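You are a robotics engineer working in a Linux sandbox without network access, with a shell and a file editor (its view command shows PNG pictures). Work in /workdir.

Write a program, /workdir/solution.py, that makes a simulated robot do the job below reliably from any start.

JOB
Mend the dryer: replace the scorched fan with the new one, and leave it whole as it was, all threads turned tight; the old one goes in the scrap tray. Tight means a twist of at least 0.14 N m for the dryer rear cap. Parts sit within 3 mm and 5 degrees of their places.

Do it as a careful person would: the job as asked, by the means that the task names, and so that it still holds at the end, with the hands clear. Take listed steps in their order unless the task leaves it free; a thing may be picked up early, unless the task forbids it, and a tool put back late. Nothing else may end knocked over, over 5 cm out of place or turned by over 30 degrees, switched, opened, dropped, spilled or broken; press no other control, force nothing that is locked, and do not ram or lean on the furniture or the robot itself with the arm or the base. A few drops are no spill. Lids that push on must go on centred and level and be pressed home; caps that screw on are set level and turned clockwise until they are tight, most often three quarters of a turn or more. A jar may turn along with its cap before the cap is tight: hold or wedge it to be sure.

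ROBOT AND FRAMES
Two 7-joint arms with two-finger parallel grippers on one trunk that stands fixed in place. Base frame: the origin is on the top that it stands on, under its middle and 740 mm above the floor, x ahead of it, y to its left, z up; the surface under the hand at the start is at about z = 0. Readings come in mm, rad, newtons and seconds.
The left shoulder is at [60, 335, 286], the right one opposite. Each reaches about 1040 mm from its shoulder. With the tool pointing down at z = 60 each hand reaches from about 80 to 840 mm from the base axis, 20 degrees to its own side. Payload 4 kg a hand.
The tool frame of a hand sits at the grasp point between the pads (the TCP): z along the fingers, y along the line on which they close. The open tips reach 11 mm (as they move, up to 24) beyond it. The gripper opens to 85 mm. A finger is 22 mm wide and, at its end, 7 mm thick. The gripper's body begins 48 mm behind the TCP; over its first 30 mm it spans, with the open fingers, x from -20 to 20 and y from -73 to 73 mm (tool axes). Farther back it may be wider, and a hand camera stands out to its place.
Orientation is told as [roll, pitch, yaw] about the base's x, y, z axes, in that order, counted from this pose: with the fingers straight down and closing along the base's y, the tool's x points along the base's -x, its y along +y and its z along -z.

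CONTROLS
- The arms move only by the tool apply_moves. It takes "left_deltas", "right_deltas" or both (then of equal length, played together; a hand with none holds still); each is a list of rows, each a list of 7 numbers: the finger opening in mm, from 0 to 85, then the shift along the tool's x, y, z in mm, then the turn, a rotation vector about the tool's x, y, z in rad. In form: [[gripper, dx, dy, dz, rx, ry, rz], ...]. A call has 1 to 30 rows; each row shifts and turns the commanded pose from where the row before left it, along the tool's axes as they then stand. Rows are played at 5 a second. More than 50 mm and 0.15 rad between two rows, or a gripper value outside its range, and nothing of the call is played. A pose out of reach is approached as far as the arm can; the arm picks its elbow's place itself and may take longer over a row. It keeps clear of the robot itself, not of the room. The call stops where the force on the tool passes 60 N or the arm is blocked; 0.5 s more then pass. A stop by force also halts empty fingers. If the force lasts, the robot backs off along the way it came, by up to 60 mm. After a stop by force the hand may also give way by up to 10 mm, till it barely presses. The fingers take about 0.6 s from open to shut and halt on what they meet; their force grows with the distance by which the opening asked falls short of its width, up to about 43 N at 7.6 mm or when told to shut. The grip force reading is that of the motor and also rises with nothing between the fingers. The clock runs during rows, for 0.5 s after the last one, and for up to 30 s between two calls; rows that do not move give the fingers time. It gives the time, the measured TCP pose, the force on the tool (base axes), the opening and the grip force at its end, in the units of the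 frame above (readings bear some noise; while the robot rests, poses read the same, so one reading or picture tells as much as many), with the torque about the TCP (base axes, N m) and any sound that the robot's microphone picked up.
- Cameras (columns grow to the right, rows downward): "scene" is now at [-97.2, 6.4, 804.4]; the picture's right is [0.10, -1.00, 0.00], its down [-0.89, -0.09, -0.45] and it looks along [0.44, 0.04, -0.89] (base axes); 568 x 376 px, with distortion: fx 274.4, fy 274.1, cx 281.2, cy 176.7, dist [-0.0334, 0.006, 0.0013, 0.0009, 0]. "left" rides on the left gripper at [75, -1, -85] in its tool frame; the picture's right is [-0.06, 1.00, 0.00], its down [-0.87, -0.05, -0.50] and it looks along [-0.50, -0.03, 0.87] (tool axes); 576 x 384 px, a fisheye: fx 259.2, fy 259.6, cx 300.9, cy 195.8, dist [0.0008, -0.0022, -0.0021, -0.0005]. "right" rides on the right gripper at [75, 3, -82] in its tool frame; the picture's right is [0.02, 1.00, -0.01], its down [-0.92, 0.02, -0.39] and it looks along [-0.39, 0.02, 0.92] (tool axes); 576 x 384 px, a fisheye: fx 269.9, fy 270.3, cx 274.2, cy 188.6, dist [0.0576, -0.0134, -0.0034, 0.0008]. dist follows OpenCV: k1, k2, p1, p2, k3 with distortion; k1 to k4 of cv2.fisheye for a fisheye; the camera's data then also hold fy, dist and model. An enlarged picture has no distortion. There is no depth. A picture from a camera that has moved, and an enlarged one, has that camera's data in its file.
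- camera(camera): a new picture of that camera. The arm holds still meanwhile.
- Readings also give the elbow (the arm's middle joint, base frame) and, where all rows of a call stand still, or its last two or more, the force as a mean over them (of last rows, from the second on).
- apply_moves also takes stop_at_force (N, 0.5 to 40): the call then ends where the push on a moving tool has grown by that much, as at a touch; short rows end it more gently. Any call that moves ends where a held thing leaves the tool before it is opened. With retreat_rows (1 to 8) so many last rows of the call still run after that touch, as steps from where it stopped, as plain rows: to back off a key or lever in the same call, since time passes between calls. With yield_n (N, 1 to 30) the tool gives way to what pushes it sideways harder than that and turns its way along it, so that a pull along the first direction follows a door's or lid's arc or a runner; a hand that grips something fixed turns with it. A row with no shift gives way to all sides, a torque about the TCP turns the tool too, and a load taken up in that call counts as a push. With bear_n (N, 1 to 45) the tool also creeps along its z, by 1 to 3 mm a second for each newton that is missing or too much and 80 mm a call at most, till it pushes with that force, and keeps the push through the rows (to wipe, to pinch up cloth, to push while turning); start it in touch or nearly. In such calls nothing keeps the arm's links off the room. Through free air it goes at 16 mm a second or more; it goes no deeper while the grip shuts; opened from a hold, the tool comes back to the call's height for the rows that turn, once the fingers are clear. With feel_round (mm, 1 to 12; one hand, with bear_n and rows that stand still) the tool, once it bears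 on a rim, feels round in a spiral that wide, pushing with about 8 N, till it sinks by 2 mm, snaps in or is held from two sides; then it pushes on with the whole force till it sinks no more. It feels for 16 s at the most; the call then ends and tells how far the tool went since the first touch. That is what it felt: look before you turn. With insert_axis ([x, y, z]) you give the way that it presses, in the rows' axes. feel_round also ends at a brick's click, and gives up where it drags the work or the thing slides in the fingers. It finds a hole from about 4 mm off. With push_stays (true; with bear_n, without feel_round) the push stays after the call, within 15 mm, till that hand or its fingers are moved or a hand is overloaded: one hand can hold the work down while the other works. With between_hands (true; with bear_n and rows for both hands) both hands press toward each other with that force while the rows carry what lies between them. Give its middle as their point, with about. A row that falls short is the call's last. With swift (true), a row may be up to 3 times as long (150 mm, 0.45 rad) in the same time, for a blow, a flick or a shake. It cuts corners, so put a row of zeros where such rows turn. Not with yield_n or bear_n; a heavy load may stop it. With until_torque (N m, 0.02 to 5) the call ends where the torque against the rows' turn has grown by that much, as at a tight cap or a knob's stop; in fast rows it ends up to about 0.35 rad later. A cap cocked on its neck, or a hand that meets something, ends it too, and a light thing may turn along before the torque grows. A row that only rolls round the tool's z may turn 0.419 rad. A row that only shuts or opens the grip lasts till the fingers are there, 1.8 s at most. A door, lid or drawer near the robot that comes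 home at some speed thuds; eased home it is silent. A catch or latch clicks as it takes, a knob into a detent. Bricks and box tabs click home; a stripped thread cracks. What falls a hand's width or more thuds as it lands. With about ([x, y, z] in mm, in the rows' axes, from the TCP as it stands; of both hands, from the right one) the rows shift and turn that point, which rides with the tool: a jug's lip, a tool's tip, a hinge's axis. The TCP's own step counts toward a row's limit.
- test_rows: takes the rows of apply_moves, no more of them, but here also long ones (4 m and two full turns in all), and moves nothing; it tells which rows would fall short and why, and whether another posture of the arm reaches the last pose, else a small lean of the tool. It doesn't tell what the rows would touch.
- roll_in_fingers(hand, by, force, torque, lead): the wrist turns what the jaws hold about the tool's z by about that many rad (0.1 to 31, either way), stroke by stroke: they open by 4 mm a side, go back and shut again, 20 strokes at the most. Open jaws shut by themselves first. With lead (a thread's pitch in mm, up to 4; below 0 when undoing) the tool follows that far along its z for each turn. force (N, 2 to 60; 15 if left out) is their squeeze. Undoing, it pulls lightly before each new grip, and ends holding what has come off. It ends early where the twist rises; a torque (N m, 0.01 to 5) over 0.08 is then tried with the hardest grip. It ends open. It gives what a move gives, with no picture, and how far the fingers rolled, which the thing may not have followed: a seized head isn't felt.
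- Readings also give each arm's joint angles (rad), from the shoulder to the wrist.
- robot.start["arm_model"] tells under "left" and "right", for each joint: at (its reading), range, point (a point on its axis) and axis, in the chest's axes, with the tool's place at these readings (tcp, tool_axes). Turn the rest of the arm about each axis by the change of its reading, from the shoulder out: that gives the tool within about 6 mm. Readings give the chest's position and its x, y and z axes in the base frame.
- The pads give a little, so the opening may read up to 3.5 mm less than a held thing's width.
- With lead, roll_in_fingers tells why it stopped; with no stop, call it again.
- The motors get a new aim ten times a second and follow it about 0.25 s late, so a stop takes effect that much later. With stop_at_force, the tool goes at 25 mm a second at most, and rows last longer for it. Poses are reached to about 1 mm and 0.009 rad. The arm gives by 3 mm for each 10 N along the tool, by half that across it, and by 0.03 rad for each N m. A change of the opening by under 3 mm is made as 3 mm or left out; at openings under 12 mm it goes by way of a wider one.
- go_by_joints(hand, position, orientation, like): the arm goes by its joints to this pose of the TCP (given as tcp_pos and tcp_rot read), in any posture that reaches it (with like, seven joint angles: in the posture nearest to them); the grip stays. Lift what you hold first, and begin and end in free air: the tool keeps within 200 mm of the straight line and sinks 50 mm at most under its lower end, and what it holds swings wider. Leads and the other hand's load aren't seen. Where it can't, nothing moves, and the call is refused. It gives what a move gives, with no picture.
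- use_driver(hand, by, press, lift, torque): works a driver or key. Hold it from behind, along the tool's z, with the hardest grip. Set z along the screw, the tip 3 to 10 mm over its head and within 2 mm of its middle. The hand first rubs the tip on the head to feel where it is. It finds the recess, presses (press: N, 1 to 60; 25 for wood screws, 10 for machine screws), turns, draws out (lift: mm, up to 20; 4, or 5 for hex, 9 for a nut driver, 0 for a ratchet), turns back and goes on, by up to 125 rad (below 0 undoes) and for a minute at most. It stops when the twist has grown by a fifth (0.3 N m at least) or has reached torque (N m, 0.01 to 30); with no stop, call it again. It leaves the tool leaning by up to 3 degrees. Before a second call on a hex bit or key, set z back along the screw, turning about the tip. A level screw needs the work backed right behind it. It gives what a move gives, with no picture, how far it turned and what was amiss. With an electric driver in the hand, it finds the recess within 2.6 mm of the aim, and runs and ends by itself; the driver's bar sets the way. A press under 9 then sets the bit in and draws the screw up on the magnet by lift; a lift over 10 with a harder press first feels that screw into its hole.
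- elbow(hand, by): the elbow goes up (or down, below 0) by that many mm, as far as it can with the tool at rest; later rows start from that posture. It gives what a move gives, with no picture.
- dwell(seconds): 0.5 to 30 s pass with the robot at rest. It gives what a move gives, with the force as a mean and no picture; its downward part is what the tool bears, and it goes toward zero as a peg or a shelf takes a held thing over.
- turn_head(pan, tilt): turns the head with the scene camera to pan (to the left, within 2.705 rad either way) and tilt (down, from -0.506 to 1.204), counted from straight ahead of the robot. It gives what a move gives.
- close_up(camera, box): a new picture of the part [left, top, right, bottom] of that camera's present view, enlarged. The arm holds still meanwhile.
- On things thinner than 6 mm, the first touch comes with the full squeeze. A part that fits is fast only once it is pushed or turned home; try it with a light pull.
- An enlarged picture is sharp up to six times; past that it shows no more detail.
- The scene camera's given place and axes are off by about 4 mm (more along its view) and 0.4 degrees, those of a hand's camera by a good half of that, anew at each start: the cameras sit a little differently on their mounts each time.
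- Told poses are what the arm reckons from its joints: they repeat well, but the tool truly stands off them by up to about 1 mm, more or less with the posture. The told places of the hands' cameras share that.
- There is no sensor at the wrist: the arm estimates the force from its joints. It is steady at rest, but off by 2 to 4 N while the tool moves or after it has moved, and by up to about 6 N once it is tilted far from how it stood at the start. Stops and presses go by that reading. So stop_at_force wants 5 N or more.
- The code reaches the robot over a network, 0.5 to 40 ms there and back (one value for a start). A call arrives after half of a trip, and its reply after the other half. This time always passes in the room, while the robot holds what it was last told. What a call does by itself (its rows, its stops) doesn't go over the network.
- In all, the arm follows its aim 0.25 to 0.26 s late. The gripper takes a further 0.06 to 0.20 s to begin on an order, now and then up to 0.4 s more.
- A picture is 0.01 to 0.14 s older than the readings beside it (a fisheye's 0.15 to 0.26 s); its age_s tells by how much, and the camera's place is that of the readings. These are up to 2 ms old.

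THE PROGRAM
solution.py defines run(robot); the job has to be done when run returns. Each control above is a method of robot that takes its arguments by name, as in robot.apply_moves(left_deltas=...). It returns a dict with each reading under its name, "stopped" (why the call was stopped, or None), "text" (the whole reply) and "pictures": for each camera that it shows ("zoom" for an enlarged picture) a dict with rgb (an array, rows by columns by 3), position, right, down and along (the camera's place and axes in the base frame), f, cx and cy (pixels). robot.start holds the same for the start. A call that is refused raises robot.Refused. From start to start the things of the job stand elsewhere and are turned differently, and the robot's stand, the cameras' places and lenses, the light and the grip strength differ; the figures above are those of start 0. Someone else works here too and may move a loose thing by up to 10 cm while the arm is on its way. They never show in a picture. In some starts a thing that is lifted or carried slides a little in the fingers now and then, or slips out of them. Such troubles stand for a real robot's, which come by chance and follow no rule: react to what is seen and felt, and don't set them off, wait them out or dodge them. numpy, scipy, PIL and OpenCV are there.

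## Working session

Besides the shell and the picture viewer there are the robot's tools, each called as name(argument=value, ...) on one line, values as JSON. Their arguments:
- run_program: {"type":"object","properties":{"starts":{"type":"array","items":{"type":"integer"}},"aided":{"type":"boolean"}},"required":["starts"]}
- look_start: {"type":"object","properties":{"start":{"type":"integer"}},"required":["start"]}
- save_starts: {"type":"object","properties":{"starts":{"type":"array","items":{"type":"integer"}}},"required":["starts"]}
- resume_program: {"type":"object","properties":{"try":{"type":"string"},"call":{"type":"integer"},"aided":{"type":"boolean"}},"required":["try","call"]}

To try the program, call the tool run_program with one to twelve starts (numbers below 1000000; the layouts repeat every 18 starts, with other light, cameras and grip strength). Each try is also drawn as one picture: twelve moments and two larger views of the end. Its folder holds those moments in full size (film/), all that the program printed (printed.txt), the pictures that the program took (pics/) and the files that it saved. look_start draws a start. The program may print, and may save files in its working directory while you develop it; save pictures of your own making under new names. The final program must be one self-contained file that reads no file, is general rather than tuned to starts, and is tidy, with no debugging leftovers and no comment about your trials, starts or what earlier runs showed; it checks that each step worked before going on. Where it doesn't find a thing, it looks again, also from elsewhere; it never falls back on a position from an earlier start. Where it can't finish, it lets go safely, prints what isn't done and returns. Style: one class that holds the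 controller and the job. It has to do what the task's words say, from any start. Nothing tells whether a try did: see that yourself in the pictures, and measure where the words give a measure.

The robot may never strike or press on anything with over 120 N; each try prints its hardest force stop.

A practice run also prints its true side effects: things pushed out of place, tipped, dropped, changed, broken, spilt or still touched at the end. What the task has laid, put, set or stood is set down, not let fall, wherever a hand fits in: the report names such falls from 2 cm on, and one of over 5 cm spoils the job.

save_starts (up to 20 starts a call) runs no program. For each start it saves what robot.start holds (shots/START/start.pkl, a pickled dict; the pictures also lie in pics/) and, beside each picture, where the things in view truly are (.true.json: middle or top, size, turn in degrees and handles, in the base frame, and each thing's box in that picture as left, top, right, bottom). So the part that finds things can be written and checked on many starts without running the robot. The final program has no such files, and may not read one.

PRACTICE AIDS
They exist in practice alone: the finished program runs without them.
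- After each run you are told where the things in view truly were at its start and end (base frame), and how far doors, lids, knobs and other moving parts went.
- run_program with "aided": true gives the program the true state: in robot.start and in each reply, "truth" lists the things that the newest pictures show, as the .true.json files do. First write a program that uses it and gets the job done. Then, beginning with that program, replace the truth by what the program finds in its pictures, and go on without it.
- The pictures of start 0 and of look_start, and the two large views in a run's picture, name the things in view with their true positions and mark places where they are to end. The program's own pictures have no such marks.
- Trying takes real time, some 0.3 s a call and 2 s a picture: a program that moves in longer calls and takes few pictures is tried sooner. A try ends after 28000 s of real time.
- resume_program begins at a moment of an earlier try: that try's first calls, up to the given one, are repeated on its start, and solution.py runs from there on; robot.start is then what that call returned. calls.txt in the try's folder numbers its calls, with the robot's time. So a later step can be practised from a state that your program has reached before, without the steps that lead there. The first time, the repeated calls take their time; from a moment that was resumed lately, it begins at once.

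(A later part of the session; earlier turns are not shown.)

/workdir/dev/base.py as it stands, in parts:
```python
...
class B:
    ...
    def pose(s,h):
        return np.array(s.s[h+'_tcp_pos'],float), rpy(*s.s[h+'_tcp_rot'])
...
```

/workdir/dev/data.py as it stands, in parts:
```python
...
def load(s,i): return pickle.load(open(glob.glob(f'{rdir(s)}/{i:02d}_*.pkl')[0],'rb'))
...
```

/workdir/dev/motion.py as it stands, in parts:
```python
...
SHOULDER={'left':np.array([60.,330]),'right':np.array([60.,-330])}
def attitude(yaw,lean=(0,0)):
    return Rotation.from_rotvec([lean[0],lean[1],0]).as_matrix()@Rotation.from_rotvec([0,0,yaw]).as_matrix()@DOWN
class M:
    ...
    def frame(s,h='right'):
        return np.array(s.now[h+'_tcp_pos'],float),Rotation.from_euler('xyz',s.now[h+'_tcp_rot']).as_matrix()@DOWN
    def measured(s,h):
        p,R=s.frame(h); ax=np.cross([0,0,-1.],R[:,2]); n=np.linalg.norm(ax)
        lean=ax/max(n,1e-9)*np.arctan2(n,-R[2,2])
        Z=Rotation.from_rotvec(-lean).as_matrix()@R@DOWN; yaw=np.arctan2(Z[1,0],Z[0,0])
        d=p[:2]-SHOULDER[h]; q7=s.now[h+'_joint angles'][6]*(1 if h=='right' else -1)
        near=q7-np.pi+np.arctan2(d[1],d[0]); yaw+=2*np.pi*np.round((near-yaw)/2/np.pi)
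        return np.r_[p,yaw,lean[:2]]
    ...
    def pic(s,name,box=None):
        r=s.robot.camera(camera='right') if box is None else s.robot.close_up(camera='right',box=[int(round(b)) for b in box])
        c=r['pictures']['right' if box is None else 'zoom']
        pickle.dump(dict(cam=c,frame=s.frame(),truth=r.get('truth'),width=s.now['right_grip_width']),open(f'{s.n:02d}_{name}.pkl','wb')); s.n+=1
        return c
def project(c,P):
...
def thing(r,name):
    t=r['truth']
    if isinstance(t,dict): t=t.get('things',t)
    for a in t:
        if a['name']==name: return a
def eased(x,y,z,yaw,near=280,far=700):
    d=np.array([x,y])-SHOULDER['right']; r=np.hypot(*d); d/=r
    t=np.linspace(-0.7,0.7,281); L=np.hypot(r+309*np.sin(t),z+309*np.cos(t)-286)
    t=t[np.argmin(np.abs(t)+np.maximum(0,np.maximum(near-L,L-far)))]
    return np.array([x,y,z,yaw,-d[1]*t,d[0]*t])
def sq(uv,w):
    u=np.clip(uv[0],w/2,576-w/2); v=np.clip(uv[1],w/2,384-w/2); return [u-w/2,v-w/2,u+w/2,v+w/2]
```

View /workdir/v/a.png

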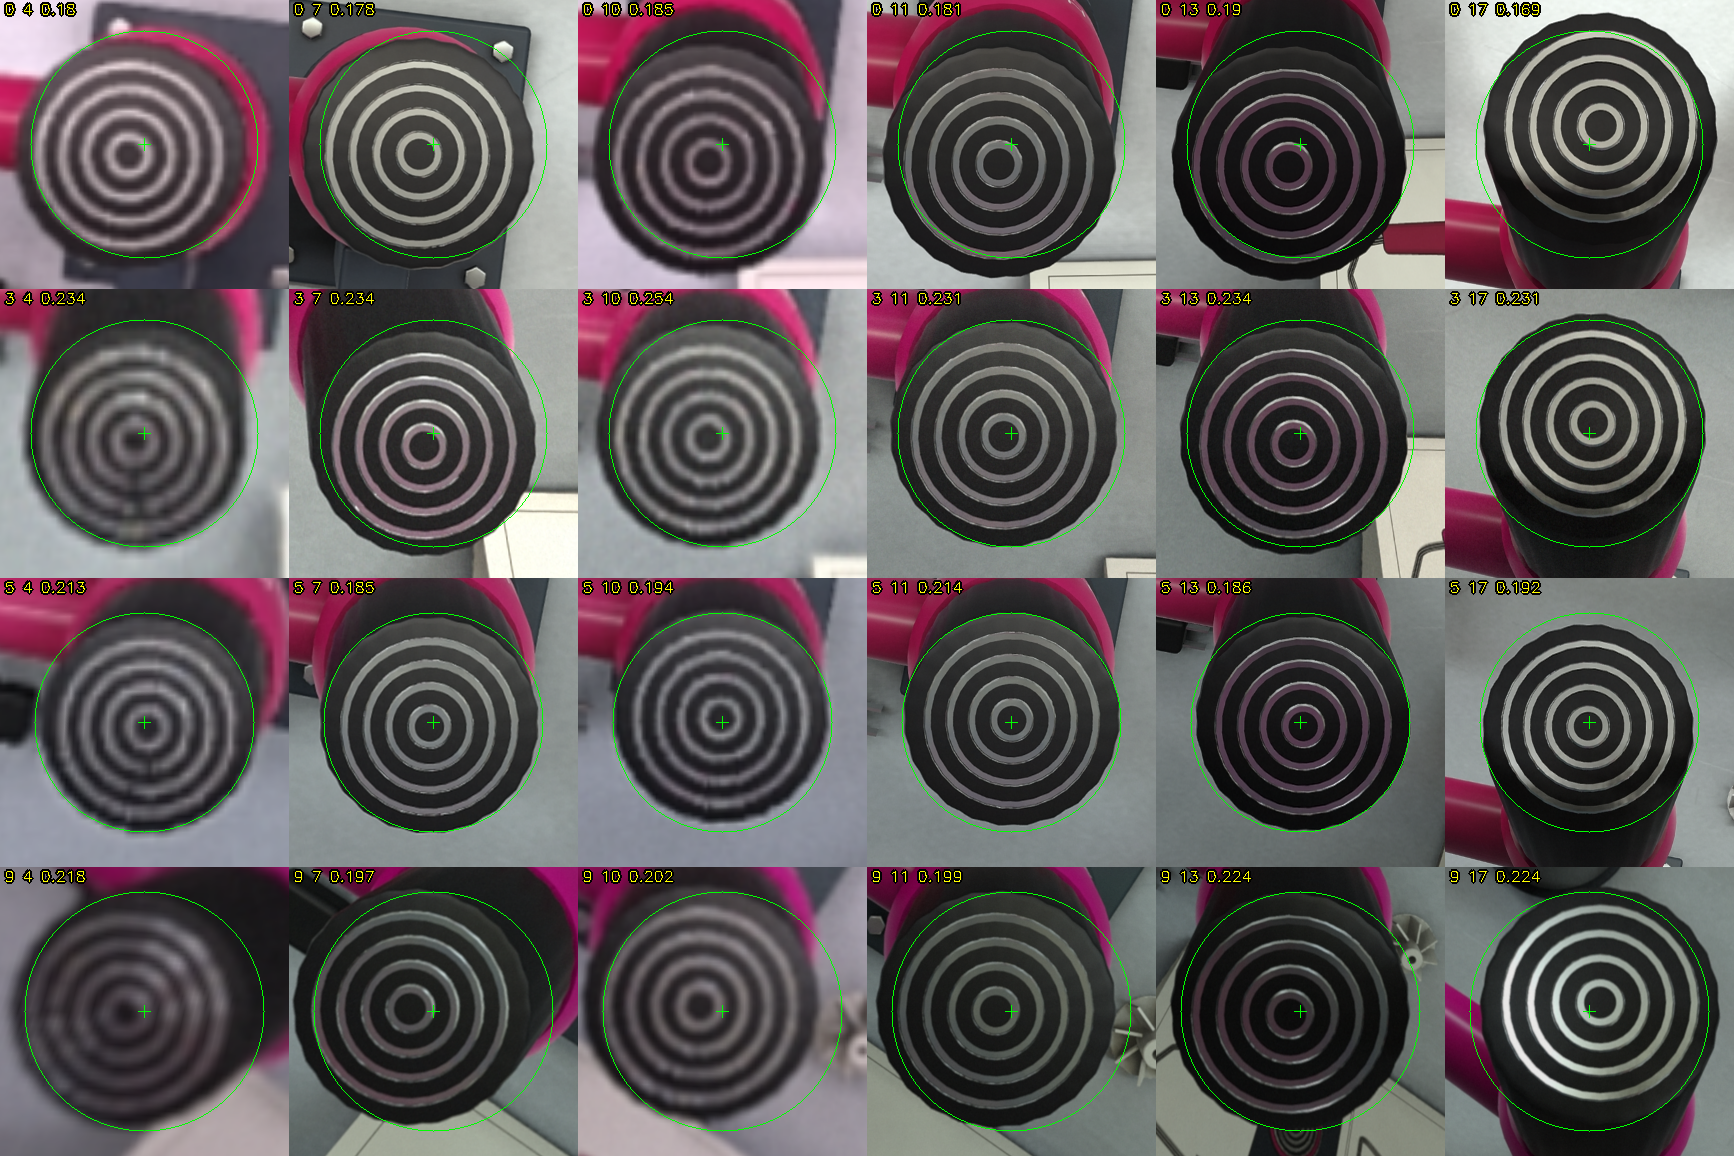

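```bash
cd /workdir && python3 -c "
import pickle
s=pickle.load(open('shots/0/start.pkl','rb'))
m=s['arm_model']['right']; print([j['range'] for j in m['joints']] if 'joints' in m else m)
" ; cat > dev/p12.py <<'E'
HAND=[(-14,14,30,-20,22),(-20,20,67,-90,-20),(30,98,16,-120,-72),(0,80,48,-170,-130),(-58,40,40,-135,-85),(-46,46,46,-330,-135)]
def clearance(pose,obs):
    q=(obs[:,:3]-pose[:3])@attitude(pose[3],pose[4:]); best=1e9
    for x0,x1,y,z0,z1 in HAND:
        d=np.linalg.norm(np.maximum(np.maximum([x0,-y,z0]-q,q-[x1,y,z1]),0),axis=1)-obs[:,3]; best=min(best,d.min())
    return best
class J(M):
    held=None
    def log(s,tag):
        r=s.now; p,R=s.frame(); o=''
        if s.held:
            t=thing(r,s.held)
            o='?' if t is None else f"in hand {np.round((np.array(t['centre'])-p)@R,1)} tilt {t.get('tilt')}"
        print(f"{r['time']:.1f} {tag}",r['right_tcp_pos'],'F',r['right_wrist_force'],'T',r['right_torque'],'g',r['right_grip_width'],r['right_grasp_force'],'q',np.round(r['right_joint angles'],1),r['stopped'],r.get('heard'),[k for k in r if 'reach' in k],o)
    def move(s,*poses,h='right',step=40,rest=0,tag='move',**k):
        rows=[];a=s.aim[h]
        for b in poses:
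            b=np.r_[b,np.zeros(6-len(b))]; rows+=s.rows(a,b,s.opening[h],step); a=b
        rows+=[[float(s.opening[h]),0,0,0,0,0,0]]*rest
        for i in range(0,len(rows),30):
            s.now=s.robot.apply_moves(**{h+'_deltas':rows[i:i+30]},**k)
            if s.now['stopped']: break
        m=s.measured(h); e=m-a
        s.aim[h]=a if not s.now['stopped'] and 'bear_n' not in k and not [k for k in s.now if 'reach' in k] else m
        s.log(tag+' e'+str(np.round(e[:3],1)))
    def grip(s,g):
        s.opening['right']=g; s.move(rest=2,tag='grip')
    def zoom(s,name,P,mm=90):
        s.move(rest=2,tag='settle'); p,R=s.frame(); c=dict(s.cam0); c['position']=p+R@s.cpos
        for k in('right','down','along'): c[k]=R@s.cax[k]
        return s.pic(name,sq(project(c,P)[0],c['f']*mm/np.linalg.norm(P-c['position'])))
    def top(s,name):
        t=thing(s.now,name)
        if t is None: t=thing(s.robot.camera(camera='right'),name)
        return np.r_[t['centre'][:2],t['foot_top_z'][1]]
    def yaw0(s,p): return np.arctan2(p[1]+330,p[0]-60)-np.pi
    def plan(s,p):
        best=[]
        for q in np.arange(-2.4,2.41,0.15):
            y=s.yaw0(p)+q; c=min(clearance(eased(p[0],p[1],p[2]+dz,y),s.obs) for dz in range(0,241,30))
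            best.append((min(c,35)-2*abs(q)-20*max(0,abs(q)-2),c,q,y))
        print('plan',np.round(max(best),2)); return max(best)[-1]
    def travel(s,p,yaw,z):
        a=s.aim['right']; H=s.high
        s.move(eased(a[0],a[1],max(H,a[2]),a[3]),step=30,tag='up')
        s.move(eased(p[0],p[1],max(H,z),yaw),step=30,tag='over')
        if z<H: s.move(eased(p[0],p[1],z,yaw),step=30,tag='down')
    def inhand(s,name):
        p,R=s.frame(); s.zoom(name,p+R@[0,0,14],100)
    def setdown(s,z):
        a=s.aim['right'].copy(); a[2]=z; s.move(a,step=2,stop_at_force=6,tag='touch')
    def rise(s,dz,step=10,**k):
        a=s.aim['right'].copy(); a[2]+=dz; s.move(a,step=step,tag='rise',**k)
    def roll(s,ang,lead,n,**k):
        g=float(s.opening['right']); a=s.aim['right'].copy(); a[3]-=ang; a[2]-=ang*lead/2/np.pi
        s.now=s.robot.apply_moves(right_deltas=[[g,0,0,ang*lead/2/np.pi/n,0,0,ang/n]]*n,**k)
        s.aim['right']=a if not s.now['stopped'] and 'bear_n' not in k else s.measured('right'); s.log(f'roll {ang:.2f}')
def run(robot):
    try: job(robot)
    finally: print(' '*3000)
def job(robot):
    m=J(robot); m.cam0={k:v for k,v in robot.start['pictures']['right'].items() if k!='rgb'}; p,R=m.frame()
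    m.cpos=R.T@(m.cam0['position']-p); m.cax={k:R.T@m.cam0[k] for k in('right','down','along')}
    a=m.aim['left']; d=a[:2]-SHOULDER['left']; az=np.arctan2(d[1],d[0]); r=np.hypot(*d)
    way=[]
    for t in np.linspace(0,1,7):
        b=az+(2.1-az)*t; rr=r+(480-r)*t*t
        way.append([*(SHOULDER['left']+rr*np.array([np.cos(b),np.sin(b)])),430,(a[3]-az)*(1-t*.5)+t*.5*(-np.pi)+b])
    m.move(*way,h='left'); seen={}
    for i,p in enumerate([(280,-80),(220,-80),(220,-20),(220,190),(280,190),(280,130)]):
        m.move(eased(*p,380,0),rest=3); c=m.pic('survey')
        for t in m.now['truth']: seen[t['name']+('_top' if 'top' in t else '')]=t
    CAP,FIL,OLD,NEW='dryer rear cap','dryer filter','scorched fan','new fan'
    cap=m.top(CAP); D=seen[CAP]['size'][0]; Hc=seen[CAP]['size'][2]; table=seen[NEW]['foot_top_z'][0]; m.high=cap[2]+75
    la=np.radians(seen['dryer repair leaflet']['yaw']); u=np.array([np.cos(la),np.sin(la)]); v=np.array([-u[1],u[0]])
    print('handle',u,'D',D,'table',table,'cap',cap)
    m.obs=np.array([[*cap[:2],z,38] for z in range(0,180,20)]+[[*(cap[:2]+u*t),cap[2]-70,24] for t in range(0,170,20)]+[[60,y,z,50] for y in(-330,330) for z in range(0,400,20)]+[[0,0,z,58] for z in range(0,120,20)],float)
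    y0=m.yaw0(cap)
    for dz,q in((110,1.57),(22,1.57),(22,0),(22,-1.57),(110,-1.57)):
        m.move(eased(cap[0],cap[1],cap[2]+dz,y0+q),step=30); m.zoom('cap',cap)
    m.move([*cap[:2],cap[2]+45,y0]); m.opening['right']=14
    m.move([*cap[:2],cap[2]+35,y0],step=3)
    m.move([*cap[:2],cap[2]+15,y0],step=1,stop_at_force=6,tag='TOUCH'); m.pic('touch')
    m.rise(15); m.grip(D+14)
    m.move([*cap[:2],cap[2]+30,y0-1.5],[*cap[:2],cap[2]-12,y0-1.5],step=15)
    for i in range(10):
        m.grip(D-6); m.held=CAP
        if i==0: m.inhand('capheld0')
        m.roll(-3,2,22)
        m.rise(4,step=2,rest=2)
        if abs(m.now['right_wrist_force'][2])<4.5 and i>1:
            m.rise(5,step=2,rest=2)
            if abs(m.now['right_wrist_force'][2])<7: break
            m.rise(-5)
        m.rise(-4); m.held=None; m.grip(D+12); m.roll(3,0,8)
    m.rise(50); m.inhand('capheld1')
    spots=[cap[:2]+u*215+v*105,cap[:2]+u*290+v*50]
    y=m.plan([*spots[0],table+30]); m.travel(spots[0],y,table+Hc+5); m.inhand('capheld2'); m.setdown(table+10); m.held=None; m.grip(D+14); m.rise(70); m.zoom('cappark',m.top(CAP))
    m.travel(cap,y0,cap[2]+40); m.zoom('filter',cap-[0,0,8]); m.move(rest=1); fil=m.top(FIL); Df=thing(m.now,FIL)['size'][0]; print('FILTER',thing(m.now,FIL))
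    m.grip(Df+14); m.move([*cap[:2],fil[2]+1,y0],step=12); m.grip(Df-3.5); m.held=FIL; m.inhand('filheld0'); m.rise(8,step=2); m.rise(40); m.inhand('filheld1')
    y2=m.plan([*spots[1],table+30]); m.travel(spots[1],y2,table+50); m.inhand('filheld2'); m.setdown(table+10); m.held=None; m.grip(Df+14); m.rise(70); m.zoom('filpark',m.top(FIL))
    m.travel(cap,y0,cap[2]+40); m.zoom('old',cap-[0,0,18],70); m.move(rest=1); old=m.top(OLD); print('OLD',thing(m.now,OLD))
    m.grip(26); m.move([*cap[:2],old[2]+17,y0],step=12); m.grip(0); m.held=OLD; m.inhand('oldheld0')
    m.rise(30,step=2); m.inhand('oldheld1')
    tr=np.array(seen['scrap tray_top']['top']); print('TRAY',seen['scrap tray_top'])
    y3=m.plan([*tr[:2],table+40]); m.travel(tr,y3,table+90); m.inhand('oldheld2'); m.pic('overtray'); m.move(rest=1); print('TRAY',[t for t in m.now['truth'] if 'tray' in t['name']])
    m.setdown(table+20); m.held=None; m.grip(26); m.rise(70); m.zoom('intray',tr,120)
    new=np.r_[seen[NEW]['centre'][:2],seen[NEW]['foot_top_z'][1]]; m.grip(85)
    for k in range(3):
        y4=m.plan(new+[0,0,17]); m.travel(new,y4,new[2]+120); m.zoom('new',new,90); m.travel
        m.move(eased(*new[:2],new[2]+45,y4),step=20); m.zoom('new',new,70); m.move(rest=1); n2=m.top(NEW); print('NEW',new,n2)
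        if np.linalg.norm(n2-new)<3: break
        print('MOVED'); new=n2
    m.grip(26); m.move([*new[:2],new[2]+17,y4],step=10); m.grip(0); m.held=NEW; m.inhand('newheld0'); m.rise(30); m.inhand('newheld1')
    m.travel(cap,y0,old[2]+17+25); m.inhand('newheld2')
    m.setdown(old[2]+10)
    for k in range(10):
        m.rise(-3,step=1.5)
        if m.now.get('heard') or m.now['right_wrist_force'][2]>50: break
    m.inhand('newheld3'); m.rise(old[2]+17-m.aim['right'][2]); m.held=None; m.grip(60); m.move([*cap[:2],cap[2]+40,y0],step=10); m.zoom('newon',cap-[0,0,18],70)
    for k in range(3):
        m.travel(spots[1],y2,table+80); m.zoom('filpark2',np.r_[spots[1],table+25]); m.move(rest=1); p=m.top(FIL); print('FILPARK',spots[1],p)
        if np.linalg.norm(p[:2]-spots[1])<5: break
        print('MOVED'); spots[1]=p[:2]
    m.grip(Df+14); m.move([*p[:2],p[2]+1,y2],step=12); m.grip(Df-3.5); m.held=FIL; m.inhand('filheld3'); m.rise(30)
    m.travel(cap,y0,fil[2]+40); m.inhand('filheld4'); m.setdown(fil[2]-10); m.rise(-4,step=1); m.held=None; m.grip(Df+14); m.move([*cap[:2],cap[2]+40,y0],step=10); m.zoom('filon',cap-[0,0,8])
    m.grip(D+14)
    for k in range(3):
        m.travel(spots[0],y,table+90); m.zoom('cappark2',np.r_[spots[0],table+40]); m.move(rest=1); p=m.top(CAP); print('CAPPARK',spots[0],p)
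        if np.linalg.norm(p[:2]-spots[0])<5: break
        print('MOVED'); spots[0]=p[:2]
    m.move([*p[:2],p[2]-12,y],step=12); m.grip(D-6); m.held=CAP; m.inhand('capheld3'); m.rise(30)
    m.travel(cap,y0+1.5,cap[2]+40); m.inhand('capheld4'); m.setdown(cap[2]-20)
    for i in range(10):
        m.roll(3,0,15,bear_n=6,until_torque=0.5)
        done=m.now['stopped']; m.held=None; m.grip(D+12)
        if done: break
        m.move([*cap[:2],m.top(CAP)[2]-12,m.aim['right'][3]]); m.roll(-3,0,8); m.grip(0); m.held=CAP
    m.move([*cap[:2],cap[2]+40,m.aim['right'][3]],step=10); m.zoom('capon',cap); m.move(eased(280,-80,380,0))
E
cat dev/motion.py > solution.py; sed -n '1,7p' dev/p11.py >> solution.py; cat dev/p12.py >> solution.py; python3 -c "import solution"
```

```text
{'at': [0.86097, 0.40666, 0.0089, 1.16763, -0.00314, 1.56521, 2.28865], 'range': [[-3.05433, 3.05433], [-2.19911, 2.19911], [-3.05433, 3.05433], [0.03491, 2.53073], [-3.05433, 3.05433], [-2.04204, 2.04204], [-3.05433, 3.05433]], 'point': [[60.0, -330.0, -128.3], [64.1, -333.5, 0.0], [123.1, -274.5, 193.3], [172.6, -207.2, 386.4], [304.9, -46.0, 385.7], [374.5, 33.8, 385.3], [374.6, 34.2, 217.8]], 'axis': [[0.0, 0.0, 1.0], [-0.7585, 0.6517, 0.0], [-0.2578, -0.3001, -0.9184], [-0.7531, 0.6579, -0.0035], [-0.6579, -0.7531, 0.0036], [-0.7531, 0.6579, -0.0004], [-0.0016, -0.0012, 1.0]], 'slides': [False, False, False, False, False, False, False], 'tcp': [374.8, 34.3, 75.8], 'tool_axes': [[-1.0, 0.0002, -0.0016], [0.0002, 1.0, 0.0012], [0.0016, 0.0012, -1.0]]}
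```

run_program(starts=[0,3], aided=true)

```text
start 0: the program ran to its end; ended at 371 s after 251 calls; force stops 0; side effects: none; picture: runs/016_start0/film.png
truly, at the start (base frame, mm): new fan middle [89.0, 195.0, 10.0], turned 41.0 degrees; dryer rear cap middle [190.0, 160.0, 169.0], turned -154.0 degrees; scrap tray top [96.0, -143.0, 4.0], turned -101.0 degrees; dryer repair leaflet middle [406.0, 378.0, 131.0], turned -89.0 degrees
truly, at the end (base frame, mm): new fan middle [25.0, 252.0, 10.0], turned 37.0 degrees; dryer rear cap middle [190.0, 160.0, 170.0], turned 8.0 degrees; scorched fan middle [95.0, -151.0, 13.0], turned -168.0 degrees; scrap tray top [96.0, -143.0, 4.0], turned -101.0 degrees; comb nozzle box middle [386.0, -278.0, 37.0], turned 151.0 degrees; scrap tray middle [96.0, -143.0, 13.0], turned -101.0 degrees

start 3: the program crashed; ended at 17 s after 14 calls; force stops 0; side effects: none; picture: runs/016_start3/film.png
truly, at the start (base frame, mm): new fan middle [260.0, 313.0, 4.0], turned -155.0 degrees; dryer rear cap middle [347.0, 173.0, 160.0], turned 24.0 degrees; scrap tray top [262.0, -104.0, -2.0], turned -111.0 degrees; dryer repair leaflet middle [579.0, 433.0, 128.0], turned -91.0 degrees; scrap tray middle [262.0, -104.0, 8.0], turned -111.0 degrees
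truly, at the end (base frame, mm): new fan middle [260.0, 313.0, 4.0], turned -155.0 degrees; dryer rear cap middle [347.0, 173.0, 160.0], turned 24.0 degrees; scrap tray top [262.0, -104.0, -2.0], turned -111.0 degrees; scrap tray middle [262.0, -104.0, 8.0], turned -111.0 degrees
                                                                                                                                                                                                                                                                                                                                                                                                                                                                                                                                                                                                                                                                                                                                                                                                                                                                                                                                                                                                                                                                                                                                                                                                                                                                                                                                                                                                                                                                                                                                                                                                                                                                                                                                                                                                                                                                                                                                                                                                           
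Traceback (most recent call last):
  File "solution.py", line 134, in run
    try: job(robot)
         ~~~^^^^^^^
  File "solution.py", line 150, in job
    la=np.radians(seen['dryer repair leaflet']['yaw']); u=np.array([np.cos(la),np.sin(la)]); v=np.array([-u[1],u[0]])
                  ~~~~^^^^^^^^^^^^^^^^^^^^^^^^
KeyError: 'dryer repair leaflet'
```

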